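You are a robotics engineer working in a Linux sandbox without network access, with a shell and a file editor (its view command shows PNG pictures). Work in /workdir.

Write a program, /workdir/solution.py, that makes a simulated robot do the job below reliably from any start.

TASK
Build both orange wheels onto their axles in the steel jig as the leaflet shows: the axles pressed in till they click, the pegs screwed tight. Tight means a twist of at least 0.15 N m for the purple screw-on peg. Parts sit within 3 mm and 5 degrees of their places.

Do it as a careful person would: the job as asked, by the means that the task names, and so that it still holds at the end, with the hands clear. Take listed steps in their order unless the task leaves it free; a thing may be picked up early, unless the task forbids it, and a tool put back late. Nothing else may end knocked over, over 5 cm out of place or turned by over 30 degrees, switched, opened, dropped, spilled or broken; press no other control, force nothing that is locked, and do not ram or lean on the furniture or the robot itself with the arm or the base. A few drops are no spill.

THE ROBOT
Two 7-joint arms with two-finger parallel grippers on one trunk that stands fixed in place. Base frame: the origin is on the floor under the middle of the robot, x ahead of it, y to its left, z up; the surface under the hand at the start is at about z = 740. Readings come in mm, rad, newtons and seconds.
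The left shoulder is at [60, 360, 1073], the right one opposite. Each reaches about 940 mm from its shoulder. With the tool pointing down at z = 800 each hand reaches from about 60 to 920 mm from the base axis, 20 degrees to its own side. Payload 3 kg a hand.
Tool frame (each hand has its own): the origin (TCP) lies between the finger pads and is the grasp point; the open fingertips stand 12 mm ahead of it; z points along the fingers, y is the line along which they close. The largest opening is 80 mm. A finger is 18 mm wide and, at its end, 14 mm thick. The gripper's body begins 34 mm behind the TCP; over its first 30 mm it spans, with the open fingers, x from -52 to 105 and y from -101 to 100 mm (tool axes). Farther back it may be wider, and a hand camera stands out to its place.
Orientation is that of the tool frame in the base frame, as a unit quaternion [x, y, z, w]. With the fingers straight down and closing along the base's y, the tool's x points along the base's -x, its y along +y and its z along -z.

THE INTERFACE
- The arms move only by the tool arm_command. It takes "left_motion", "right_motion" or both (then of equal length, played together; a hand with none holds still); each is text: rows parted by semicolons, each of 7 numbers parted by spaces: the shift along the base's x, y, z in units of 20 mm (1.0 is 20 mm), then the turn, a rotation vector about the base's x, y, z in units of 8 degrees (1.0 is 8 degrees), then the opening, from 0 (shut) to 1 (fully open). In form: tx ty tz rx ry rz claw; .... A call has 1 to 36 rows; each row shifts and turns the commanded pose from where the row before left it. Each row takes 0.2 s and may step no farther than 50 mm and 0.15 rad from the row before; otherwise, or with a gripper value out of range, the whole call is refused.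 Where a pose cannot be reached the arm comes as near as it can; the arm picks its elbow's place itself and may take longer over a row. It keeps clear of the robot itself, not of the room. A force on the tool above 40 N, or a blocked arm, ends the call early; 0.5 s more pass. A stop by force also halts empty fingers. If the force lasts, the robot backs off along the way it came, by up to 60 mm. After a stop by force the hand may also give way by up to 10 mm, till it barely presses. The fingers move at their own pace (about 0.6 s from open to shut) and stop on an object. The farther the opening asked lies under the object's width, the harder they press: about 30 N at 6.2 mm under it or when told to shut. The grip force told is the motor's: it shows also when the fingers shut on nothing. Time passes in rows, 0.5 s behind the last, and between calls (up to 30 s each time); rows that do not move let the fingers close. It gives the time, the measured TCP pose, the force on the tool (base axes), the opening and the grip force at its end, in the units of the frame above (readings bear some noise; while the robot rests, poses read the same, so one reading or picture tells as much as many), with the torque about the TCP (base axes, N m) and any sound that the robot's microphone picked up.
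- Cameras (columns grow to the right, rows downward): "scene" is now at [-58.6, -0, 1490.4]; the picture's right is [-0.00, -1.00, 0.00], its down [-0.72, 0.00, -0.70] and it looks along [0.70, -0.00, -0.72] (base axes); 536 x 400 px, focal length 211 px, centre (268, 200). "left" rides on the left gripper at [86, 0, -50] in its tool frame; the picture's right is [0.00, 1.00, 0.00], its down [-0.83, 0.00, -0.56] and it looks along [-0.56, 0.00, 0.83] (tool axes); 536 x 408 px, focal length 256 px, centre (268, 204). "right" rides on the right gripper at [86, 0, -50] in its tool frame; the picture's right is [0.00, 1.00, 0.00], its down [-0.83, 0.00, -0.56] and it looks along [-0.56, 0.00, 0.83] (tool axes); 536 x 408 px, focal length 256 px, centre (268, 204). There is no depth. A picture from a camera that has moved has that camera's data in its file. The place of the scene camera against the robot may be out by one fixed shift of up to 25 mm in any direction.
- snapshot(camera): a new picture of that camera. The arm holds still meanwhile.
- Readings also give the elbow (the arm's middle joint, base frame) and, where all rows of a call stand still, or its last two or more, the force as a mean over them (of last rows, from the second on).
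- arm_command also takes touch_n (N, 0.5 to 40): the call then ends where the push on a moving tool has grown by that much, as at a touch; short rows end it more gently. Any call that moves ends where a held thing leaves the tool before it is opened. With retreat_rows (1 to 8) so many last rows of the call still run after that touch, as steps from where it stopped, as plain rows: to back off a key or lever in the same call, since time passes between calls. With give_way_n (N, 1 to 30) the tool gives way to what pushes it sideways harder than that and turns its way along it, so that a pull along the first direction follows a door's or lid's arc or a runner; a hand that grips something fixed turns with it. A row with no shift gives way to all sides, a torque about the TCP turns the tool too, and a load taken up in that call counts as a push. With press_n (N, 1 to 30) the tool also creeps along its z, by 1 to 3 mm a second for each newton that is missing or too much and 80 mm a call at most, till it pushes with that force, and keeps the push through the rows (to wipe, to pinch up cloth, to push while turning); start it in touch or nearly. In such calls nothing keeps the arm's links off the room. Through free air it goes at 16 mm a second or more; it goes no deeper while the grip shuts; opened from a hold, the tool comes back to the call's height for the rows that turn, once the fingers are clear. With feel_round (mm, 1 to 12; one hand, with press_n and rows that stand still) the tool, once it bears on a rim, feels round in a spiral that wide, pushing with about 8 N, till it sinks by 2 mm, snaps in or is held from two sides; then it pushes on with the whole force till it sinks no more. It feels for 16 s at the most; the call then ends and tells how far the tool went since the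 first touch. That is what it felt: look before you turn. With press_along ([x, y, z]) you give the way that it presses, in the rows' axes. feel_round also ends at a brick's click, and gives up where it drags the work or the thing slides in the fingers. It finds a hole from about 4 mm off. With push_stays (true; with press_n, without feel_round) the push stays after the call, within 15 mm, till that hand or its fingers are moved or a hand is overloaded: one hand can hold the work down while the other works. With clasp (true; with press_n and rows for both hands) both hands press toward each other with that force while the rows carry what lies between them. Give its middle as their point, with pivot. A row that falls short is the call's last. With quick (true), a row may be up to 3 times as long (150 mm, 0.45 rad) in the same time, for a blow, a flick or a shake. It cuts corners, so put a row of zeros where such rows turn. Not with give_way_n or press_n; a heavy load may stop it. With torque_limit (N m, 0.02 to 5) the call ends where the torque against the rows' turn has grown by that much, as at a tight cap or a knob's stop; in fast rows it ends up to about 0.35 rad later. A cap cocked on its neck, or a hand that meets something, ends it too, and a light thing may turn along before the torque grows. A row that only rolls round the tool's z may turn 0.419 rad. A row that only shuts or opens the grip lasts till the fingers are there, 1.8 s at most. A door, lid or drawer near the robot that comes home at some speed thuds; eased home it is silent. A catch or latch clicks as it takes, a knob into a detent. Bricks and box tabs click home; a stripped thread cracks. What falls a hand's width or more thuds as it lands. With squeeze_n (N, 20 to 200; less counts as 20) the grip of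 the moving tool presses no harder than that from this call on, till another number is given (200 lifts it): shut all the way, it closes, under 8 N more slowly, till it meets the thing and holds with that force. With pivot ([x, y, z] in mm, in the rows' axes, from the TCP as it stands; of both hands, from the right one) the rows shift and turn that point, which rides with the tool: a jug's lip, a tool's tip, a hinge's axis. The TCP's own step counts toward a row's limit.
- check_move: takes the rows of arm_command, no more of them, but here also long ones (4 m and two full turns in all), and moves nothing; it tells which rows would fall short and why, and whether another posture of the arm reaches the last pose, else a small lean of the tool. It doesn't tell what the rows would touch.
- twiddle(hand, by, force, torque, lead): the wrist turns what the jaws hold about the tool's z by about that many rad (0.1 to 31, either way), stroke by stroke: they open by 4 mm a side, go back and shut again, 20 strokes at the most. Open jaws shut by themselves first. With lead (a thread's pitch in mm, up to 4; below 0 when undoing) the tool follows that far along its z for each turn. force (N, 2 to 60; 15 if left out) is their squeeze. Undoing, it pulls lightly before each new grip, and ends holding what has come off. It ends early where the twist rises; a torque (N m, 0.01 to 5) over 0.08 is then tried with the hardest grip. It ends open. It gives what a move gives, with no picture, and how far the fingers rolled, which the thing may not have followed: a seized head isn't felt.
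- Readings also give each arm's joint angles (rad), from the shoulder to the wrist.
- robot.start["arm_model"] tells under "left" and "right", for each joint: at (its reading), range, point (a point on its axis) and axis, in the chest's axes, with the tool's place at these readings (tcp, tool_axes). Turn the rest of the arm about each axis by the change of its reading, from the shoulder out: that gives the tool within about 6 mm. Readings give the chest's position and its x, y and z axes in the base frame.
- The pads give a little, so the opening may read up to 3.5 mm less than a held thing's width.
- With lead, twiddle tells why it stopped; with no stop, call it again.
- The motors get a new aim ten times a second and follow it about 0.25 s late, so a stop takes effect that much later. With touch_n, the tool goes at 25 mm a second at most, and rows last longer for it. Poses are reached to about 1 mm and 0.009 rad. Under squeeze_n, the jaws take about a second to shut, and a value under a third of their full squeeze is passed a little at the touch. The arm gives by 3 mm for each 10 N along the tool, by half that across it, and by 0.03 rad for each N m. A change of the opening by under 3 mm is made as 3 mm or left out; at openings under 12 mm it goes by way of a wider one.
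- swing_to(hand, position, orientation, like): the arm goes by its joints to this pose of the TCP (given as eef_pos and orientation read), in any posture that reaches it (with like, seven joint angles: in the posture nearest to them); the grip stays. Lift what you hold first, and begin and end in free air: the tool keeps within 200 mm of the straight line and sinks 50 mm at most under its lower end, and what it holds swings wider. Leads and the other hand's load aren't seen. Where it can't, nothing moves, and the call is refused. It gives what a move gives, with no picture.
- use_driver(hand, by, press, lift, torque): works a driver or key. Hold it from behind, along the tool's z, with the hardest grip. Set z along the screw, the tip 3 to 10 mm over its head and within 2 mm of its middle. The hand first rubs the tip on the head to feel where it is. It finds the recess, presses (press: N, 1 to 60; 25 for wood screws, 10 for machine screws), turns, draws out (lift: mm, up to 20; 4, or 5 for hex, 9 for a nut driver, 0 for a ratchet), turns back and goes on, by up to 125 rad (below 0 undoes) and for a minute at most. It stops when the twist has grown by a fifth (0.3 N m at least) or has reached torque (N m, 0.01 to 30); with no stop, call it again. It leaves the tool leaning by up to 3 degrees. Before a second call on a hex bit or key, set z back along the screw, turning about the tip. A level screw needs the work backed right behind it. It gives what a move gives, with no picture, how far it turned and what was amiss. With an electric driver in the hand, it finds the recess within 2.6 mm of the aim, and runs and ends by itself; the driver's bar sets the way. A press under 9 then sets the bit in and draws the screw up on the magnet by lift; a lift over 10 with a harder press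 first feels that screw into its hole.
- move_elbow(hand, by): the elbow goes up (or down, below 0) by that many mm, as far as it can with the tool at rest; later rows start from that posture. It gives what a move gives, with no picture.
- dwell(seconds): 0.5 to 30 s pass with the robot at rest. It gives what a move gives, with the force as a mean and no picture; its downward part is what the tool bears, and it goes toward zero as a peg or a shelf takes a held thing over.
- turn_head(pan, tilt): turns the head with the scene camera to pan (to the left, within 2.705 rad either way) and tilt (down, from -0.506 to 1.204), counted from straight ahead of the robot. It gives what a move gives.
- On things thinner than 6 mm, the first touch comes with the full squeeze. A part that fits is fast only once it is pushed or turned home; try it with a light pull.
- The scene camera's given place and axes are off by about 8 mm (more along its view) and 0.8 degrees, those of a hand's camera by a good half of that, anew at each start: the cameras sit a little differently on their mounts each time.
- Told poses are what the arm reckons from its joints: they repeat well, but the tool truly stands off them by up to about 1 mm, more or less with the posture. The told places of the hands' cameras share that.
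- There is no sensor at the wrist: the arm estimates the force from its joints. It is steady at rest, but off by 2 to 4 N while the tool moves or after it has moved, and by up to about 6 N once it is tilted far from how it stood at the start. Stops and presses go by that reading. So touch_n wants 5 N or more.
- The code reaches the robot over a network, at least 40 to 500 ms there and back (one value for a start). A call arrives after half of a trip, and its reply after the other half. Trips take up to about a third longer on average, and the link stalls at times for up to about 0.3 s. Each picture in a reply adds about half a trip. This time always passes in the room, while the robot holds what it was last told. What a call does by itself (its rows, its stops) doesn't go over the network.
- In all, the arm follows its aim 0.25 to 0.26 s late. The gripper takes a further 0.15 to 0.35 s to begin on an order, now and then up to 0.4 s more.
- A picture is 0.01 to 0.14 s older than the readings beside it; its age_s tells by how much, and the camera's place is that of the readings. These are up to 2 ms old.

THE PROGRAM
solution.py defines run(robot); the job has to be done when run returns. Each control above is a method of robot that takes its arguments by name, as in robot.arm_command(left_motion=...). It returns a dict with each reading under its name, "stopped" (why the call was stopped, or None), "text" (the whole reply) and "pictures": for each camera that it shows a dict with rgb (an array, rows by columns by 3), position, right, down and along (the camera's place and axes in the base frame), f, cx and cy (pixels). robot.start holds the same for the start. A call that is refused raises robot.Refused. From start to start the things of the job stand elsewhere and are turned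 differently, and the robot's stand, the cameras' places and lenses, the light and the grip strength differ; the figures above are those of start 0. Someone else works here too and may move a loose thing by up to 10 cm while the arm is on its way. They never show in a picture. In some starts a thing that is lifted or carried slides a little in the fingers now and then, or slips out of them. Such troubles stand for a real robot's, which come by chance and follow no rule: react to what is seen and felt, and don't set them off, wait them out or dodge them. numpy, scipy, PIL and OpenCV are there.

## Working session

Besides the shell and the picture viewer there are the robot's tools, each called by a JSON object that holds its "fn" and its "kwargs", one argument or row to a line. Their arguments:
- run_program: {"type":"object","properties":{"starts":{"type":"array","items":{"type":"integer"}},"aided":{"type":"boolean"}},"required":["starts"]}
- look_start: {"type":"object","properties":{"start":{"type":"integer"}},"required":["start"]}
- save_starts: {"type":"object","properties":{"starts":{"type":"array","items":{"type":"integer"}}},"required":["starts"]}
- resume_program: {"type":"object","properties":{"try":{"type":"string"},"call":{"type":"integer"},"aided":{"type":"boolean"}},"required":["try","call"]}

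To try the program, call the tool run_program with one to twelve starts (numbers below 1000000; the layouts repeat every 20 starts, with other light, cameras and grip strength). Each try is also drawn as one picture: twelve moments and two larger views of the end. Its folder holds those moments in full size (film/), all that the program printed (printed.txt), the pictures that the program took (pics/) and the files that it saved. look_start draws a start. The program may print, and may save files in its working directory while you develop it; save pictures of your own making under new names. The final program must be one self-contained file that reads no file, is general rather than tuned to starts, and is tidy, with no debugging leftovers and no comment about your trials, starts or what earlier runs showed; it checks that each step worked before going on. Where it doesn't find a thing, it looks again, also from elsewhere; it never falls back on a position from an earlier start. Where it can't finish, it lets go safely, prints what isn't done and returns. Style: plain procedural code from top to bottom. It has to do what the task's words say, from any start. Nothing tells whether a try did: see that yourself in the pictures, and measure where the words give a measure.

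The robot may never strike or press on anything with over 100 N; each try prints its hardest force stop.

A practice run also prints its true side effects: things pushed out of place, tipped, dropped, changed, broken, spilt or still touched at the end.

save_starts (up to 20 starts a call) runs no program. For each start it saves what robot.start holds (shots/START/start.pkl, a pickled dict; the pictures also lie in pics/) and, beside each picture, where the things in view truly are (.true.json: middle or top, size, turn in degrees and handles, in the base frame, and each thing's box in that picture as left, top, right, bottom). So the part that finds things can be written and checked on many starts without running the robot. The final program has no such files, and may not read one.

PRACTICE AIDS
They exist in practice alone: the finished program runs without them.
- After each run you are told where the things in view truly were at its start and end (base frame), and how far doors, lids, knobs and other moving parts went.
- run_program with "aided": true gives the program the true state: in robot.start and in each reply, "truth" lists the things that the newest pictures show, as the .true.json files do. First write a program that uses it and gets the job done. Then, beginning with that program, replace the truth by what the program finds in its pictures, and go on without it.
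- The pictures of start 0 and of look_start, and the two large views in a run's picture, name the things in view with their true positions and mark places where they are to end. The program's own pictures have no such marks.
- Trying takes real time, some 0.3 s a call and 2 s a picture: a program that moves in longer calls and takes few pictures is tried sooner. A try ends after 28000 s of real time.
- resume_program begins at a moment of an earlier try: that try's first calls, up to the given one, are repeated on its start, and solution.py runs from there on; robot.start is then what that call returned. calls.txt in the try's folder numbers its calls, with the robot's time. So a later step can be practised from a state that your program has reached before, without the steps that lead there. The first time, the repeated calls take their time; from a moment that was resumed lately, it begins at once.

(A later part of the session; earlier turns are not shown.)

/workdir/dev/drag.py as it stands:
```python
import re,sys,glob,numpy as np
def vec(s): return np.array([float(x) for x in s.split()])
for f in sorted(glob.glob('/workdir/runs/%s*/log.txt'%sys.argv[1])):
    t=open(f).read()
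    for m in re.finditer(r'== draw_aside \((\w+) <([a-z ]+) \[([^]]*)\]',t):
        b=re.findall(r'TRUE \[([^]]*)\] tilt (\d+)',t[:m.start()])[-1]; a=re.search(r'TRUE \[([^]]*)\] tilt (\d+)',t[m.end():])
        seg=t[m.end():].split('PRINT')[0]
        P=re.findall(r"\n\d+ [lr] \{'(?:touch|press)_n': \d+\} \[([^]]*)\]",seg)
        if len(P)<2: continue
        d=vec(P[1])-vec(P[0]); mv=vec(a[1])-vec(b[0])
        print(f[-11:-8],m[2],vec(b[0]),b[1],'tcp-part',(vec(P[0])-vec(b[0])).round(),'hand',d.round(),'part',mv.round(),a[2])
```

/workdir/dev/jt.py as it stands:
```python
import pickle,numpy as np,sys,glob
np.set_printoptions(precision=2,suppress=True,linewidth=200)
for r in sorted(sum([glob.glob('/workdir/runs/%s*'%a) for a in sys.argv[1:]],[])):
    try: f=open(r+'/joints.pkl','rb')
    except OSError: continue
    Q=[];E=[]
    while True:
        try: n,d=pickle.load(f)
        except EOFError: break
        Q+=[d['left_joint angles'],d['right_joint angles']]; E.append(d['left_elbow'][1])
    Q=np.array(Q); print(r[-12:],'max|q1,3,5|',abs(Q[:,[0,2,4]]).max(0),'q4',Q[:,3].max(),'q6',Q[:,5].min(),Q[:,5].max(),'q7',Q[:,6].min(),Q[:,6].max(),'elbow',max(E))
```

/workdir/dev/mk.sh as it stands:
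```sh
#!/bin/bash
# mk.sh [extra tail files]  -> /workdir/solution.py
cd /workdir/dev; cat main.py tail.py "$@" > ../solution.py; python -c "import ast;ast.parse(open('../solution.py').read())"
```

{"fn": "run_program", "kwargs": {
  "starts": [193,194,195,196,197,198,199,200,201,202,205,206]
}}

```text
start 193: the program ran to its end; ended at 825 s after 295 calls; force stops 0; side effects: none; picture: runs/024_start193/film.png
truly, at the start (base frame, mm): short gold spacer middle [646.0, 231.0, 764.0], turned -90.0 degrees; blue wheel bearing middle [571.0, 231.0, 763.0], turned -90.0 degrees; short gold spacer middle [646.0, -159.0, 764.0], turned -90.0 degrees; blue wheel bearing middle [571.0, 301.0, 763.0], turned -90.0 degrees; silver core tube middle [571.0, 371.0, 765.0], turned -90.0 degrees; orange scooter wheel middle [746.0, 316.0, 774.0], turned -90.0 degrees; long red spacer middle [646.0, 301.0, 767.0], turned -90.0 degrees; blue wheel bearing middle [571.0, -159.0, 763.0], turned -90.0 degrees; long red spacer middle [646.0, -229.0, 767.0], turned -90.0 degrees; blue wheel bearing middle [571.0, -229.0, 763.0], turned -90.0 degrees; silver core tube middle [571.0, -299.0, 765.0], turned -90.0 degrees; orange scooter wheel middle [746.0, -244.0, 774.0], turned -90.0 degrees; silver short axle middle [751.0, -124.0, 782.0], turned -90.0 degrees; purple screw-on peg middle [469.0, 406.0, 757.0], turned -95.0 degrees; black long axle middle [751.0, 196.0, 788.0], turned -90.0 degrees; purple screw-on peg middle [646.0, -299.0, 775.0], turned -90.0 degrees
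truly, at the end (base frame, mm): orange scooter wheel middle [616.0, 106.0, 804.0], turned -90.0 degrees; long red spacer middle [616.0, -34.0, 829.0], turned -90.0 degrees; blue wheel bearing middle [616.0, -34.0, 818.0], turned -90.0 degrees; orange scooter wheel middle [616.0, -34.0, 810.0], turned -90.0 degrees; purple screw-on peg middle [616.0, 106.0, 848.0], turned 64.0 degrees; black long axle middle [616.0, -34.0, 811.0], turned -89.0 degrees; purple screw-on peg middle [616.0, -34.0, 860.0], turned -125.0 degrees; teal t-shirt middle [776.0, -488.0, 775.0], its own corners (two of the hem, then the upper outer ends) [[781.0, -407.0, 742.0], [799.0, -483.0, 741.0], [678.0, -504.0, 741.0], [849.0, -427.0, 743.0]], the middle of its top edge [724.0, -580.0, 742.0], 17% lying open; steel wheel jig middle [616.0, 36.0, 767.0], turned -90.0 degrees; wheel board middle [666.0, 36.0, 754.0], turned -90.0 degrees
Both wheels are built, the axles have clicked in and the pegs are tight.

start 194: the program ran to its end; ended at 800 s after 271 calls; force stops 0; side effects: none; picture: runs/024_start194/film.png
truly, at the start (base frame, mm): short gold spacer middle [696.0, 131.0, 764.0], turned -90.0 degrees; blue wheel bearing middle [621.0, 131.0, 763.0], turned -90.0 degrees; short gold spacer middle [696.0, -259.0, 764.0], turned -90.0 degrees; blue wheel bearing middle [621.0, 201.0, 763.0], turned -90.0 degrees; silver core tube middle [621.0, 271.0, 765.0], turned -90.0 degrees; orange scooter wheel middle [796.0, 216.0, 774.0], turned -90.0 degrees; long red spacer middle [696.0, 201.0, 767.0], turned -90.0 degrees; blue wheel bearing middle [621.0, -259.0, 763.0], turned -90.0 degrees; long red spacer middle [696.0, -329.0, 767.0], turned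 -90.0 degrees; blue wheel bearing middle [621.0, -329.0, 763.0], turned -90.0 degrees; silver core tube middle [621.0, -399.0, 765.0], turned -90.0 degrees; orange scooter wheel middle [796.0, -344.0, 774.0], turned -90.0 degrees; silver short axle middle [801.0, -224.0, 782.0], turned -90.0 degrees; purple screw-on peg middle [675.0, 292.0, 775.0], turned 142.0 degrees; black long axle middle [801.0, 96.0, 788.0], turned -90.0 degrees; purple screw-on peg middle [698.0, -375.0, 775.0], turned 66.0 degrees
truly, at the end (base frame, mm): orange scooter wheel middle [666.0, 6.0, 804.0], turned -90.0 degrees; long red spacer middle [666.0, -134.0, 829.0], turned -89.0 degrees; blue wheel bearing middle [666.0, -134.0, 818.0], turned -89.0 degrees; orange scooter wheel middle [666.0, -134.0, 810.0], turned -89.0 degrees; purple screw-on peg middle [666.0, 6.0, 848.0], turned 105.0 degrees; black long axle middle [666.0, -134.0, 811.0], turned -92.0 degrees; purple screw-on peg middle [666.0, -134.0, 860.0], turned 29.0 degrees; teal t-shirt middle [826.0, -588.0, 775.0], its own corners (two of the hem, then the upper outer ends) [[831.0, -507.0, 742.0], [849.0, -583.0, 741.0], [728.0, -604.0, 741.0], [899.0, -527.0, 743.0]], the middle of its top edge [774.0, -680.0, 742.0], 17% lying open; steel wheel jig middle [666.0, -64.0, 767.0], turned -90.0 degrees; wheel board middle [716.0, -64.0, 754.0], turned -90.0 degrees
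Both wheels are built, the axles have clicked in and the pegs are tight.

start 195: the program ran to its end; ended at 878 s after 317 calls; force stops 0; side effects: none; picture: runs/024_start195/film.png
truly, at the start (base frame, mm): short gold spacer middle [596.0, 281.0, 764.0], turned -90.0 degrees; blue wheel bearing middle [521.0, 281.0, 763.0], turned -90.0 degrees; short gold spacer middle [596.0, -109.0, 764.0], turned -90.0 degrees; blue wheel bearing middle [521.0, 351.0, 763.0], turned -90.0 degrees; silver core tube middle [521.0, 421.0, 765.0], turned -90.0 degrees; orange scooter wheel middle [696.0, 366.0, 774.0], turned -90.0 degrees; long red spacer middle [596.0, 351.0, 767.0], turned -90.0 degrees; blue wheel bearing middle [521.0, -109.0, 763.0], turned -90.0 degrees; long red spacer middle [596.0, -179.0, 767.0], turned -90.0 degrees; blue wheel bearing middle [521.0, -179.0, 763.0], turned -90.0 degrees; orange scooter wheel middle [696.0, -194.0, 774.0], turned -90.0 degrees; silver short axle middle [701.0, -74.0, 782.0], turned -90.0 degrees; purple screw-on peg middle [658.0, 203.0, 775.0], turned -143.0 degrees; black long axle middle [701.0, 246.0, 788.0], turned -90.0 degrees; purple screw-on peg middle [424.0, -7.0, 757.0], turned 92.0 degrees; teal t-shirt middle [726.0, -438.0, 775.0], its own corners (two of the hem, then the upper outer ends) [[731.0, -357.0, 742.0], [749.0, -433.0, 741.0], [628.0, -454.0, 741.0], [799.0, -377.0, 743.0]], the middle of its top edge [674.0, -530.0, 742.0], 17% lying open
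truly, at the end (base frame, mm): short gold spacer middle [566.0, 156.0, 788.0], turned -83.0 degrees; orange scooter wheel middle [566.0, 156.0, 804.0], turned -90.0 degrees; long red spacer middle [566.0, 15.0, 791.0], turned -89.0 degrees; orange scooter wheel middle [566.0, 16.0, 810.0], turned -89.0 degrees; purple screw-on peg middle [566.0, 156.0, 848.0], turned -178.0 degrees; purple screw-on peg middle [566.0, 16.0, 860.0], turned -83.0 degrees; teal t-shirt middle [726.0, -438.0, 775.0], its own corners (two of the hem, then the upper outer ends) [[731.0, -357.0, 742.0], [749.0, -433.0, 741.0], [628.0, -454.0, 741.0], [799.0, -377.0, 743.0]], the middle of its top edge [674.0, -530.0, 742.0], 17% lying open; steel wheel jig middle [566.0, 86.0, 767.0], turned -90.0 degrees; wheel board middle [616.0, 86.0, 754.0], turned -90.0 degrees
The red spacer for the black axle: it slipped out of the fingers.
The red spacer for the black axle: it lay where the fingers had no room.
Both wheels are built, the axles have clicked in and the pegs are tight.

start 196: the program ran to its end; ended at 888 s after 271 calls; force stops 0; side effects: none; picture: runs/024_start196/film.png
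truly, at the start (base frame, mm): short gold spacer middle [596.0, 231.0, 764.0], turned -90.0 degrees; blue wheel bearing middle [521.0, 231.0, 763.0], turned -90.0 degrees; short gold spacer middle [596.0, -159.0, 764.0], turned -90.0 degrees; blue wheel bearing middle [521.0, 301.0, 763.0], turned -90.0 degrees; silver core tube middle [521.0, 371.0, 765.0], turned -90.0 degrees; orange scooter wheel middle [696.0, 316.0, 774.0], turned -90.0 degrees; long red spacer middle [596.0, 301.0, 767.0], turned -90.0 degrees; blue wheel bearing middle [521.0, -159.0, 763.0], turned -90.0 degrees; long red spacer middle [596.0, -229.0, 767.0], turned -90.0 degrees; blue wheel bearing middle [521.0, -229.0, 763.0], turned -90.0 degrees; orange scooter wheel middle [696.0, -244.0, 774.0], turned -90.0 degrees; silver short axle middle [701.0, -124.0, 782.0], turned -90.0 degrees; purple screw-on peg middle [468.0, 306.0, 775.0], turned -144.0 degrees; black long axle middle [701.0, 196.0, 788.0], turned -90.0 degrees; purple screw-on peg middle [575.0, -308.0, 775.0], turned 99.0 degrees; teal t-shirt middle [726.0, -488.0, 775.0], its own corners (two of the hem, then the upper outer ends) [[731.0, -407.0, 742.0], [749.0, -483.0, 741.0], [628.0, -504.0, 741.0], [799.0, -427.0, 743.0]], the middle of its top edge [674.0, -580.0, 742.0], 17% lying open
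truly, at the end (base frame, mm): orange scooter wheel middle [565.0, 106.0, 804.0], turned -90.0 degrees; long red spacer middle [566.0, -34.0, 829.0], turned -88.0 degrees; blue wheel bearing middle [566.0, -34.0, 818.0], turned -87.0 degrees; orange scooter wheel middle [566.0, -34.0, 810.0], turned -90.0 degrees; purple screw-on peg middle [566.0, 106.0, 848.0], turned -177.0 degrees; black long axle middle [566.0, -34.0, 811.0], turned -89.0 degrees; purple screw-on peg middle [566.0, -34.0, 860.0], turned 63.0 degrees; teal t-shirt middle [726.0, -488.0, 775.0], its own corners (two of the hem, then the upper outer ends) [[731.0, -407.0, 742.0], [749.0, -483.0, 741.0], [628.0, -504.0, 741.0], [799.0, -427.0, 743.0]], the middle of its top edge [674.0, -580.0, 742.0], 17% lying open; steel wheel jig middle [566.0, 36.0, 767.0], turned -90.0 degrees; wheel board middle [616.0, 36.0, 754.0], turned -90.0 degrees
Both wheels are built, the axles have clicked in and the pegs are tight.

start 197: the program ran to its end; ended at 921 s after 310 calls; force stops 0; side effects: none; picture: runs/024_start197/film.png
truly, at the start (base frame, mm): short gold spacer middle [696.0, 131.0, 764.0], turned -90.0 degrees; blue wheel bearing middle [621.0, 131.0, 763.0], turned -90.0 degrees; short gold spacer middle [696.0, -259.0, 764.0], turned -90.0 degrees; blue wheel bearing middle [621.0, 201.0, 763.0], turned -90.0 degrees; silver core tube middle [621.0, 271.0, 765.0], turned -90.0 degrees; orange scooter wheel middle [796.0, 216.0, 774.0], turned -90.0 degrees; long red spacer middle [696.0, 201.0, 767.0], turned -90.0 degrees; blue wheel bearing middle [621.0, -259.0, 763.0], turned -90.0 degrees; long red spacer middle [696.0, -329.0, 767.0], turned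 -90.0 degrees; blue wheel bearing middle [621.0, -329.0, 763.0], turned -90.0 degrees; silver core tube middle [621.0, -399.0, 765.0], turned -90.0 degrees; orange scooter wheel middle [796.0, -344.0, 774.0], turned -90.0 degrees; silver short axle middle [801.0, -224.0, 782.0], turned -90.0 degrees; purple screw-on peg middle [615.0, 363.0, 757.0], turned 5.0 degrees; black long axle middle [801.0, 96.0, 788.0], turned -90.0 degrees; purple screw-on peg middle [719.0, -443.0, 775.0], turned -94.0 degrees
truly, at the end (base frame, mm): orange scooter wheel middle [666.0, 6.0, 804.0], turned -90.0 degrees; long red spacer middle [666.0, -134.0, 829.0], turned -89.0 degrees; blue wheel bearing middle [666.0, -134.0, 818.0], turned -91.0 degrees; orange scooter wheel middle [666.0, -134.0, 810.0], turned -90.0 degrees; purple screw-on peg middle [666.0, 6.0, 848.0], turned -82.0 degrees; black long axle middle [666.0, -134.0, 811.0], turned -91.0 degrees; purple screw-on peg middle [666.0, -134.0, 860.0], turned -130.0 degrees; teal t-shirt middle [826.0, -588.0, 775.0], its own corners (two of the hem, then the upper outer ends) [[831.0, -507.0, 742.0], [849.0, -583.0, 741.0], [728.0, -604.0, 741.0], [899.0, -527.0, 743.0]], the middle of its top edge [774.0, -680.0, 742.0], 17% lying open; steel wheel jig middle [666.0, -64.0, 767.0], turned -90.0 degrees; wheel board middle [716.0, -64.0, 754.0], turned -90.0 degrees
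The red spacer for the black axle: it slipped out of the fingers.
Both wheels are built, the axles have clicked in and the pegs are tight.

start 198: the program ran to its end; ended at 915 s after 307 calls; force stops 0; side effects: none; picture: runs/024_start198/film.png
truly, at the start (base frame, mm): short gold spacer middle [596.0, 131.0, 764.0], turned -90.0 degrees; blue wheel bearing middle [521.0, 131.0, 763.0], turned -90.0 degrees; short gold spacer middle [596.0, -259.0, 764.0], turned -90.0 degrees; blue wheel bearing middle [521.0, 201.0, 763.0], turned -90.0 degrees; silver core tube middle [521.0, 271.0, 765.0], turned -90.0 degrees; orange scooter wheel middle [696.0, 216.0, 774.0], turned -90.0 degrees; long red spacer middle [596.0, 201.0, 767.0], turned -90.0 degrees; blue wheel bearing middle [521.0, -259.0, 763.0], turned -90.0 degrees; long red spacer middle [596.0, -329.0, 767.0], turned -90.0 degrees; blue wheel bearing middle [521.0, -329.0, 763.0], turned -90.0 degrees; silver core tube middle [521.0, -399.0, 765.0], turned -90.0 degrees; orange scooter wheel middle [696.0, -344.0, 774.0], turned -90.0 degrees; silver short axle middle [701.0, -224.0, 782.0], turned -90.0 degrees; purple screw-on peg middle [644.0, 58.0, 775.0], turned -95.0 degrees; black long axle middle [701.0, 96.0, 788.0], turned -90.0 degrees; purple screw-on peg middle [576.0, -387.0, 775.0], turned 103.0 degrees
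truly, at the end (base frame, mm): orange scooter wheel middle [566.0, 6.0, 804.0], turned -57.0 degrees; long red spacer middle [566.0, -134.0, 829.0], turned -89.0 degrees; blue wheel bearing middle [566.0, -134.0, 818.0], turned -91.0 degrees; orange scooter wheel middle [566.0, -133.0, 810.0], turned -90.0 degrees; purple screw-on peg middle [566.0, 6.0, 848.0], turned -128.0 degrees; purple screw-on peg middle [566.0, -134.0, 860.0], turned 68.0 degrees; teal t-shirt middle [726.0, -588.0, 775.0], its own corners (two of the hem, then the upper outer ends) [[731.0, -507.0, 742.0], [749.0, -583.0, 741.0], [628.0, -604.0, 741.0], [799.0, -527.0, 743.0]], the middle of its top edge [674.0, -680.0, 742.0], 17% lying open; steel wheel jig middle [566.0, -64.0, 767.0], turned -90.0 degrees; wheel board middle [616.0, -64.0, 754.0], turned -90.0 degrees
The wheel for the silver axle: it slipped out of the fingers.
The wheel for the silver axle: it slipped out of the fingers.
Both wheels are built, the axles have clicked in and the pegs are tight.

start 199: the program ran to its end; ended at 843 s after 295 calls; force stops 0; side effects: none; picture: runs/024_start199/film.png
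truly, at the start (base frame, mm): short gold spacer middle [596.0, 131.0, 764.0], turned -90.0 degrees; blue wheel bearing middle [521.0, 131.0, 763.0], turned -90.0 degrees; short gold spacer middle [596.0, -259.0, 764.0], turned -90.0 degrees; blue wheel bearing middle [521.0, 201.0, 763.0], turned -90.0 degrees; silver core tube middle [521.0, 271.0, 765.0], turned -90.0 degrees; orange scooter wheel middle [696.0, 216.0, 774.0], turned -90.0 degrees; long red spacer middle [596.0, 201.0, 767.0], turned -90.0 degrees; blue wheel bearing middle [521.0, -259.0, 763.0], turned -90.0 degrees; long red spacer middle [596.0, -329.0, 767.0], turned -90.0 degrees; blue wheel bearing middle [521.0, -329.0, 763.0], turned -90.0 degrees; silver core tube middle [521.0, -399.0, 765.0], turned -90.0 degrees; orange scooter wheel middle [696.0, -344.0, 774.0], turned -90.0 degrees; silver short axle middle [701.0, -224.0, 782.0], turned -90.0 degrees; purple screw-on peg middle [628.0, 355.0, 757.0], turned 177.0 degrees; black long axle middle [701.0, 96.0, 788.0], turned -90.0 degrees; purple screw-on peg middle [581.0, -441.0, 775.0], turned 93.0 degrees
truly, at the end (base frame, mm): orange scooter wheel middle [566.0, 6.0, 804.0], turned -90.0 degrees; long red spacer middle [566.0, -134.0, 829.0], turned -90.0 degrees; blue wheel bearing middle [566.0, -134.0, 818.0], turned -85.0 degrees; orange scooter wheel middle [566.0, -133.0, 810.0], turned -89.0 degrees; purple screw-on peg middle [566.0, 6.0, 848.0], turned 126.0 degrees; black long axle middle [566.0, -134.0, 811.0], turned -91.0 degrees; purple screw-on peg middle [566.0, -134.0, 860.0], turned 71.0 degrees; teal t-shirt middle [726.0, -588.0, 775.0], its own corners (two of the hem, then the upper outer ends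) [[731.0, -507.0, 742.0], [749.0, -583.0, 741.0], [628.0, -604.0, 741.0], [799.0, -527.0, 743.0]], the middle of its top edge [674.0, -680.0, 742.0], 17% lying open; steel wheel jig middle [566.0, -64.0, 767.0], turned -90.0 degrees; wheel board middle [616.0, -64.0, 754.0], turned -90.0 degrees
Both wheels are built, the axles have clicked in and the pegs are tight.

start 200: the program ran to its end; ended at 987 s after 289 calls; force stops 0; side effects: none; picture: runs/024_start200/film.png
truly, at the start (base frame, mm): short gold spacer middle [596.0, 231.0, 764.0], turned -90.0 degrees; blue wheel bearing middle [521.0, 231.0, 763.0], turned -90.0 degrees; short gold spacer middle [596.0, -159.0, 764.0], turned -90.0 degrees; blue wheel bearing middle [521.0, 301.0, 763.0], turned -90.0 degrees; silver core tube middle [521.0, 371.0, 765.0], turned -90.0 degrees; orange scooter wheel middle [696.0, 316.0, 774.0], turned -90.0 degrees; long red spacer middle [596.0, 301.0, 767.0], turned -90.0 degrees; blue wheel bearing middle [521.0, -159.0, 763.0], turned -90.0 degrees; long red spacer middle [596.0, -229.0, 767.0], turned -90.0 degrees; blue wheel bearing middle [521.0, -229.0, 763.0], turned -90.0 degrees; silver core tube middle [521.0, -299.0, 765.0], turned -90.0 degrees; orange scooter wheel middle [696.0, -244.0, 774.0], turned -90.0 degrees; silver short axle middle [701.0, -124.0, 782.0], turned -90.0 degrees; purple screw-on peg middle [683.0, 411.0, 775.0], turned 31.0 degrees; black long axle middle [701.0, 196.0, 788.0], turned -90.0 degrees; purple screw-on peg middle [579.0, -314.0, 775.0], turned 171.0 degrees
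truly, at the end (base frame, mm): orange scooter wheel middle [566.0, 105.0, 804.0], turned -90.0 degrees; long red spacer middle [566.0, -35.0, 829.0], turned -89.0 degrees; blue wheel bearing middle [566.0, -35.0, 818.0], turned -94.0 degrees; orange scooter wheel middle [566.0, -34.0, 810.0], turned -92.0 degrees; purple screw-on peg middle [566.0, 105.0, 848.0], turned -15.0 degrees; black long axle middle [566.0, -35.0, 811.0], turned -90.0 degrees; purple screw-on peg middle [566.0, -35.0, 860.0], turned 135.0 degrees; teal t-shirt middle [726.0, -488.0, 775.0], its own corners (two of the hem, then the upper outer ends) [[731.0, -407.0, 742.0], [749.0, -483.0, 741.0], [628.0, -504.0, 741.0], [799.0, -427.0, 743.0]], the middle of its top edge [674.0, -580.0, 742.0], 17% lying open; steel wheel jig middle [566.0, 35.0, 767.0], turned -90.0 degrees; wheel board middle [616.0, 36.0, 754.0], turned -90.0 degrees
Both wheels are built, the axles have clicked in and the pegs are tight.

start 201: the program ran to its end; ended at 839 s after 273 calls; force stops 0; side effects: none; picture: runs/024_start201/film.png
truly, at the start (base frame, mm): short gold spacer middle [646.0, 231.0, 764.0], turned -90.0 degrees; blue wheel bearing middle [571.0, 231.0, 763.0], turned -90.0 degrees; short gold spacer middle [646.0, -159.0, 764.0], turned -90.0 degrees; blue wheel bearing middle [571.0, 301.0, 763.0], turned -90.0 degrees; silver core tube middle [571.0, 371.0, 765.0], turned -90.0 degrees; orange scooter wheel middle [746.0, 316.0, 774.0], turned -90.0 degrees; long red spacer middle [646.0, 301.0, 767.0], turned -90.0 degrees; blue wheel bearing middle [571.0, -159.0, 763.0], turned -90.0 degrees; long red spacer middle [646.0, -229.0, 767.0], turned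 -90.0 degrees; blue wheel bearing middle [571.0, -229.0, 763.0], turned -90.0 degrees; silver core tube middle [571.0, -299.0, 765.0], turned -90.0 degrees; orange scooter wheel middle [746.0, -244.0, 774.0], turned -90.0 degrees; silver short axle middle [751.0, -124.0, 782.0], turned -90.0 degrees; purple screw-on peg middle [588.0, 409.0, 775.0], turned -175.0 degrees; black long axle middle [751.0, 196.0, 788.0], turned -90.0 degrees; purple screw-on peg middle [634.0, -342.0, 775.0], turned 150.0 degrees
truly, at the end (base frame, mm): orange scooter wheel middle [616.0, 106.0, 804.0], turned -90.0 degrees; long red spacer middle [616.0, -34.0, 829.0], turned -90.0 degrees; blue wheel bearing middle [616.0, -34.0, 819.0], turned -89.0 degrees; orange scooter wheel middle [616.0, -34.0, 810.0], turned -90.0 degrees; purple screw-on peg middle [615.0, 106.0, 848.0], turned 131.0 degrees; black long axle middle [616.0, -34.0, 811.0], turned -89.0 degrees; purple screw-on peg middle [616.0, -34.0, 860.0], turned 148.0 degrees; teal t-shirt middle [776.0, -488.0, 775.0], its own corners (two of the hem, then the upper outer ends) [[781.0, -407.0, 742.0], [799.0, -483.0, 741.0], [678.0, -504.0, 741.0], [849.0, -427.0, 743.0]], the middle of its top edge [724.0, -580.0, 742.0], 17% lying open; steel wheel jig middle [616.0, 36.0, 767.0], turned -90.0 degrees; wheel board middle [666.0, 36.0, 754.0], turned -90.0 degrees
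Both wheels are built, the axles have clicked in and the pegs are tight.

start 202: the program ran to its end; ended at 818 s after 261 calls; force stops 0; side effects: none; picture: runs/024_start202/film.png
truly, at the start (base frame, mm): short gold spacer middle [646.0, 231.0, 764.0], turned -90.0 degrees; blue wheel bearing middle [571.0, 231.0, 763.0], turned -90.0 degrees; short gold spacer middle [646.0, -159.0, 764.0], turned -90.0 degrees; blue wheel bearing middle [571.0, 301.0, 763.0], turned -90.0 degrees; silver core tube middle [571.0, 371.0, 765.0], turned -90.0 degrees; orange scooter wheel middle [746.0, 316.0, 774.0], turned -90.0 degrees; long red spacer middle [646.0, 301.0, 767.0], turned -90.0 degrees; blue wheel bearing middle [571.0, -159.0, 763.0], turned -90.0 degrees; long red spacer middle [646.0, -229.0, 767.0], turned -90.0 degrees; blue wheel bearing middle [571.0, -229.0, 763.0], turned -90.0 degrees; silver core tube middle [571.0, -299.0, 765.0], turned -90.0 degrees; orange scooter wheel middle [746.0, -244.0, 774.0], turned -90.0 degrees; silver short axle middle [751.0, -124.0, 782.0], turned -90.0 degrees; purple screw-on peg middle [525.0, 340.0, 775.0], turned -80.0 degrees; black long axle middle [751.0, 196.0, 788.0], turned -90.0 degrees; purple screw-on peg middle [646.0, -299.0, 775.0], turned -90.0 degrees
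truly, at the end (base frame, mm): orange scooter wheel middle [616.0, 106.0, 804.0], turned -92.0 degrees; long red spacer middle [616.0, -34.0, 829.0], turned -90.0 degrees; blue wheel bearing middle [616.0, -34.0, 818.0], turned -90.0 degrees; long red spacer middle [616.0, -34.0, 791.0], turned -89.0 degrees; orange scooter wheel middle [616.0, -35.0, 810.0], turned -89.0 degrees; purple screw-on peg middle [616.0, 106.0, 848.0], turned -111.0 degrees; black long axle middle [616.0, -34.0, 811.0], turned -89.0 degrees; purple screw-on peg middle [616.0, -34.0, 860.0], turned -126.0 degrees; teal t-shirt middle [776.0, -488.0, 775.0], its own corners (two of the hem, then the upper outer ends) [[781.0, -407.0, 742.0], [799.0, -483.0, 741.0], [678.0, -504.0, 741.0], [849.0, -427.0, 743.0]], the middle of its top edge [724.0, -580.0, 742.0], 17% lying open; steel wheel jig middle [616.0, 36.0, 767.0], turned -90.0 degrees; wheel board middle [666.0, 36.0, 754.0], turned -90.0 degrees
Both wheels are built, the axles have clicked in and the pegs are tight.

start 205: the program ran to its end; ended at 902 s after 303 calls; force stops 0; side effects: none; picture: runs/024_start205/film.png
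truly, at the start (base frame, mm): short gold spacer middle [746.0, 281.0, 764.0], turned -90.0 degrees; blue wheel bearing middle [671.0, 281.0, 763.0], turned -90.0 degrees; short gold spacer middle [746.0, -109.0, 764.0], turned -90.0 degrees; blue wheel bearing middle [671.0, 351.0, 763.0], turned -90.0 degrees; silver core tube middle [671.0, 421.0, 765.0], turned -90.0 degrees; orange scooter wheel middle [846.0, 366.0, 774.0], turned -90.0 degrees; long red spacer middle [746.0, 351.0, 767.0], turned -90.0 degrees; blue wheel bearing middle [671.0, -109.0, 763.0], turned -90.0 degrees; long red spacer middle [746.0, -179.0, 767.0], turned -90.0 degrees; blue wheel bearing middle [671.0, -179.0, 763.0], turned -90.0 degrees; silver core tube middle [671.0, -249.0, 765.0], turned -90.0 degrees; orange scooter wheel middle [846.0, -194.0, 774.0], turned -90.0 degrees; silver short axle middle [851.0, -74.0, 782.0], turned -90.0 degrees; black long axle middle [851.0, 246.0, 788.0], turned -90.0 degrees; purple screw-on peg middle [746.0, -249.0, 775.0], turned -90.0 degrees; steel wheel jig middle [716.0, 86.0, 767.0], turned -90.0 degrees
truly, at the end (base frame, mm): orange scooter wheel middle [716.0, 157.0, 804.0], turned -90.0 degrees; long red spacer middle [716.0, 16.0, 829.0], turned -91.0 degrees; blue wheel bearing middle [716.0, 16.0, 818.0], turned -91.0 degrees; orange scooter wheel middle [715.0, 16.0, 810.0], turned -90.0 degrees; purple screw-on peg middle [716.0, 156.0, 848.0], turned 107.0 degrees; black long axle middle [716.0, 16.0, 811.0], turned -88.0 degrees; purple screw-on peg middle [716.0, 16.0, 860.0], turned -126.0 degrees; teal t-shirt middle [876.0, -438.0, 775.0], its own corners (two of the hem, then the upper outer ends) [[881.0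, -357.0, 742.0], [899.0, -433.0, 741.0], [778.0, -454.0, 741.0], [949.0, -377.0, 743.0]], the middle of its top edge [824.0, -530.0, 742.0], 17% lying open; steel wheel jig middle [716.0, 86.0, 767.0], turned -90.0 degrees; wheel board middle [766.0, 86.0, 754.0], turned -90.0 degrees
Both wheels are built, the axles have clicked in and the pegs are tight.

start 206: the program ran to its end; ended at 940 s after 311 calls; force stops 0; side effects: none; picture: runs/024_start206/film.png
truly, at the start (base frame, mm): short gold spacer middle [596.0, 281.0, 764.0], turned -90.0 degrees; blue wheel bearing middle [521.0, 281.0, 763.0], turned -90.0 degrees; short gold spacer middle [596.0, -109.0, 764.0], turned -90.0 degrees; blue wheel bearing middle [521.0, 351.0, 763.0], turned -90.0 degrees; silver core tube middle [521.0, 421.0, 765.0], turned -90.0 degrees; orange scooter wheel middle [696.0, 366.0, 774.0], turned -90.0 degrees; long red spacer middle [596.0, 351.0, 767.0], turned -90.0 degrees; blue wheel bearing middle [521.0, -109.0, 763.0], turned -90.0 degrees; long red spacer middle [596.0, -179.0, 767.0], turned -90.0 degrees; blue wheel bearing middle [521.0, -179.0, 763.0], turned -90.0 degrees; silver core tube middle [521.0, -249.0, 765.0], turned -90.0 degrees; orange scooter wheel middle [696.0, -194.0, 774.0], turned -90.0 degrees; silver short axle middle [701.0, -74.0, 782.0], turned -90.0 degrees; purple screw-on peg middle [658.0, 196.0, 775.0], turned -83.0 degrees; black long axle middle [701.0, 246.0, 788.0], turned -90.0 degrees; purple screw-on peg middle [642.0, -338.0, 757.0], turned -176.0 degrees
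truly, at the end (base frame, mm): orange scooter wheel middle [565.0, 157.0, 804.0], turned -91.0 degrees; long red spacer middle [566.0, 16.0, 829.0], turned -89.0 degrees; blue wheel bearing middle [566.0, 16.0, 818.0], turned -86.0 degrees; orange scooter wheel middle [566.0, 16.0, 810.0], turned -90.0 degrees; purple screw-on peg middle [565.0, 156.0, 848.0], turned -114.0 degrees; black long axle middle [566.0, 16.0, 811.0], turned -88.0 degrees; purple screw-on peg middle [566.0, 16.0, 860.0], turned 167.0 degrees; teal t-shirt middle [726.0, -438.0, 775.0], its own corners (two of the hem, then the upper outer ends) [[731.0, -357.0, 742.0], [749.0, -433.0, 741.0], [628.0, -454.0, 741.0], [799.0, -377.0, 743.0]], the middle of its top edge [674.0, -530.0, 742.0], 17% lying open; steel wheel jig middle [565.0, 86.0, 767.0], turned -90.0 degrees; wheel board middle [616.0, 86.0, 754.0], turned -90.0 degrees
Both wheels are built, the axles have clicked in and the pegs are tight.
```

View /workdir/runs/024_start195/film.png

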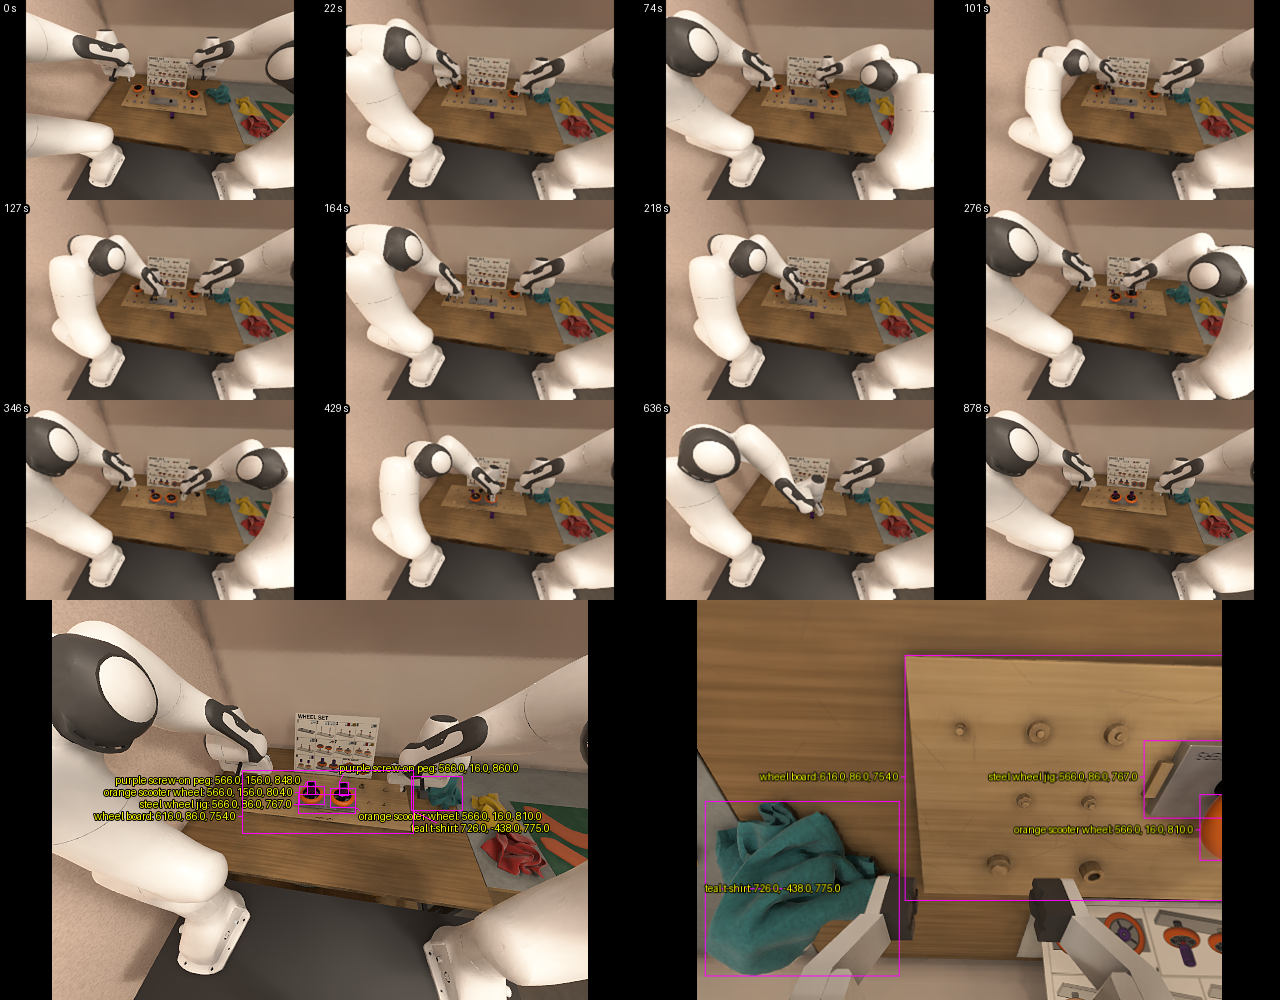

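```bash
cd /workdir/dev; export OMP_NUM_THREADS=1; python stats.py 024 | tail -40; python drag.py 024 | tail -20; python jt.py 024 | tail -14; grep -E "height_on_axle|== |PRINT" ../runs/024_start195/log.txt | cut -c1-170
```

```text
024_start195 14 red spacer HEARD thud
03 gold spacer         n 12 none 0 [-0.5  1.8  2.7] feel 2 push 1
03 gold spacer again   n 1 none 0 [2.1 2.1 2.1] feel 0 push 0
04 red spacer          n 12 none 0 [-2.8 -1.1 -0.1] feel 5 push 0
05 bearing             n 12 none 0 [-1.8 -0.2  0.7] feel 3 push 0
06 bearing             n 12 none 0 [-0.5  0.3  1.3] feel 3 push 0
07 core tube           n 12 none 12  feel 4 push 0
08 core tube           n 12 none 0 [-0.7  0.6  1.8] feel 3 push 0
09 wheel               n 12 none 1 [-0.5 -0.2  0.6] feel 0 push 0
09 wheel again         n 1 none 0 [-0.1 -0.1 -0.1] feel 0 push 0
10 wheel               n 12 none 0 [-1.1 -0.2  0.1] feel 1 push 0
11 bearing             n 12 none 0 [-0.3  2.7  5.6] feel 3 push 6
11 bearing again       n 6 none 0 [-0.4  0.6  1. ] feel 0 push 0
12 bearing             n 12 none 0 [-0.5  4.4  5. ] feel 5 push 7
12 bearing again       n 7 none 0 [-0.5 -0.2  1.1] feel 0 push 0
13 gold spacer         n 12 none 0 [0.2 1.1 2.8] feel 3 push 1
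13 gold spacer again   n 1 none 0 [2.7 2.7 2.7] feel 0 push 0
14 red spacer          n 12 none 0 [0.9 1.6 2.1] feel 0 push 0
15 peg                 n 12 none 0 [7.4 8.2 8.8] feel 0 push 0
15 peg again           n 12 none 0 [0.6 1.  2.1] feel 0 push 0
16 peg                 n 12 none 0 [6.8 7.3 8.4] feel 1 push 0
16 peg again           n 12 none 0 [-0.2  0.1  0.7] feel 0 push 0
024_start193 max|q1,3,5| [0.92 0.82 0.8 ] q4 2.662 q6 0.194 1.698 q7 -3.428 2.079 elbow 384.9
024_start194 max|q1,3,5| [0.74 0.74 0.67] q4 2.222 q6 0.382 1.178 q7 -3.313 2.072 elbow 347.9
024_start195 max|q1,3,5| [1.06 0.88 0.86] q4 2.571 q6 0.236 1.613 q7 -3.636 2.077 elbow 399.0
024_start196 max|q1,3,5| [1.02 0.89 0.69] q4 2.695 q6 0.19 1.126 q7 -3.581 2.07 elbow 389.0
024_start197 max|q1,3,5| [1.05 0.72 0.97] q4 2.332 q6 0.347 1.682 q7 -3.314 2.075 elbow 350.0
024_start198 max|q1,3,5| [1.26 0.85 0.73] q4 2.553 q6 0.145 1.127 q7 -3.426 2.077 elbow 351.0
024_start199 max|q1,3,5| [1.28 0.86 1.06] q4 2.55 q6 0.162 1.58 q7 -3.428 2.072 elbow 348.0
024_start200 max|q1,3,5| [1.04 0.88 0.7 ] q4 2.529 q6 0.199 1.129 q7 -3.58 2.075 elbow 389.1
024_start201 max|q1,3,5| [0.91 0.83 0.68] q4 2.386 q6 0.267 1.138 q7 -3.423 2.075 elbow 386.9
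024_start202 max|q1,3,5| [0.93 0.82 0.67] q4 2.513 q6 0.29 1.138 q7 -3.435 2.072 elbow 385.0
024_start205 max|q1,3,5| [0.81 0.69 0.99] q4 2.463 q6 0.283 1.595 q7 -3.344 1.841 elbow 385.2
024_start206 max|q1,3,5| [1.03 0.88 1.16] q4 2.553 q6 0.234 1.717 q7 -3.604 2.077 elbow 403.0
== build_in (<silver [566.2 156.2]> silver axle 774.50)
== build_in (<black  [566.9  16.1]> black axle 774.50)
== build_in (<silver [565.8 156. ]> gold spacer 782.50)
  # height_on_axle (left <silver [565.8 156. ]> gold spacer 782.50) -> 2.29  0.1s
== build_in (<black  [567.4  16.5]> red spacer 782.50)
  # height_on_axle (right <black  [566.6  16.3]> red spacer 782.50) -> -2.15  0.1s
== build_in (<silver [565.8 156. ]> bearing 791.50)
  # height_on_axle (left <silver [566.9 156. ]> bearing 791.50) -> 0.21  0.1s
== build_in (<black  [566.6  16.3]> bearing 797.50)
  # height_on_axle (right <black  [565.5  15.5]> bearing 797.50) -> 0.29  0.1s
== build_in (<silver [566.9 156. ]> core tube 798.50)
  # height_on_axle (left <silver [566.7 156.3]> core tube 798.50) -> None  0.1s
== build_in (<black  [565.5  15.5]> core tube 804.50)
  # height_on_axle (right <black  [565.7  15.7]> core tube 804.50) -> 0.34  0.1s
== build_in (<silver [566.7 156.3]> wheel 791.50)
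  # height_on_axle (left <silver [566.7 156.3]> wheel 791.50) -> -0.16  0.1s
== build_in (<black  [565.7  15.7]> wheel 797.50)
  # height_on_axle (right <black  [565.7  15.7]> wheel 797.50) -> -0.31  0.1s
== build_in (<silver [566.7 156.3]> bearing 808.50)
  # height_on_axle (left <silver [566.8 156.6]> bearing 808.50) -> 4.88  0.1s
== push_down (left <silver [566.8 156.6]> bearing 808.50)
  # height_on_axle (left <silver [566.8 156.6]> bearing 808.50) -> 0.47  0.1s
== build_in (<black  [565.7  15.7]> bearing 814.50)
  # height_on_axle (right <black  [565.9  16. ]> bearing 814.50) -> 4.69  0.1s
== push_down (right <black  [565.9  16. ]> bearing 814.50)
  # height_on_axle (right <black  [565.9  16. ]> bearing 814.50) -> -0.47  0.1s
== build_in (<silver [566.8 156.6]> gold spacer 815.50)
  # height_on_axle (right <silver [566.4 155.8]> gold spacer 815.50) -> 0.92  0.1s
== build_in (<black  [565.9  16. ]> red spacer 821.50)
PRINT The red spacer for the black axle: it slipped out of the fingers.
== seek (<red spacer [591.9 290.5 875.2] [  0   0 100]>)
== draw_aside (left <red spacer [649.8 269.3 761.8] [ 65 -37  66]>)
PRINT The red spacer for the black axle: it lay where the fingers had no room.
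== seek (<red spacer [649.8 269.3 761.8] [ 65 -37  66]>)
  # height_on_axle (left <black  [566.4  15.9]> red spacer 821.50) -> 1.56  0.1s
== build_in (<silver [566.4 155.8]> peg 824.50)
  # height_on_axle (left <silver [566.4 155.8]> peg 824.50) -> 8.37  0.1s
== screw_tight (<silver [566.4 155.8]> <peg [566.4 155.8 847.5] [  0   0 100]> 824.50)
  # height_on_axle (left <silver [566.5 155.9]> peg 824.50) -> 1.05  0.1s
== build_in (<black  [566.4  15.9]> peg 836.50)
== set_down (left)
  # height_on_axle (right <black  [566.4  15.9]> peg 836.50) -> 7.10  0.1s
== screw_tight (<black  [566.4  15.9]> <peg [566.4  15.9 859.5] [  0   0 100]> 836.50)
  # height_on_axle (right <black  [565.7  15.6]> peg 836.50) -> -0.22  0.1s
PRINT Both wheels are built, the axles have clicked in and the pegs are tight.Traceback (most recent call last):
  File "/workdir/dev/drag.py", line 6, in <module>
    b=re.findall(r'TRUE \[([^]]*)\] tilt (\d+)',t[:m.start()])[-1]; a=re.search(r'TRUE \[([^]]*)\] tilt (\d+)',t[m.end():])
      ~~~~~~~~~~~~~~~~~~~~~~~~~~~~~~~~~~~~~~~~~~~~~~~~~~~~~~~~^^^^
IndexError: list index out of range
```

```bash
cd /workdir/dev && cp main.py main_024.py && sed -i 's/^_FIRST, _LAST, _COUNT = .*/_FIRST, _LAST, _COUNT = 9, 16, 4/' drop2.py && ./mk.sh drop2.py && tail -2 ../solution.py
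```

```text
    if 'GIVEN' in str(a): _b.print(*a)
_FIRST, _LAST, _COUNT = 9, 16, 4
```

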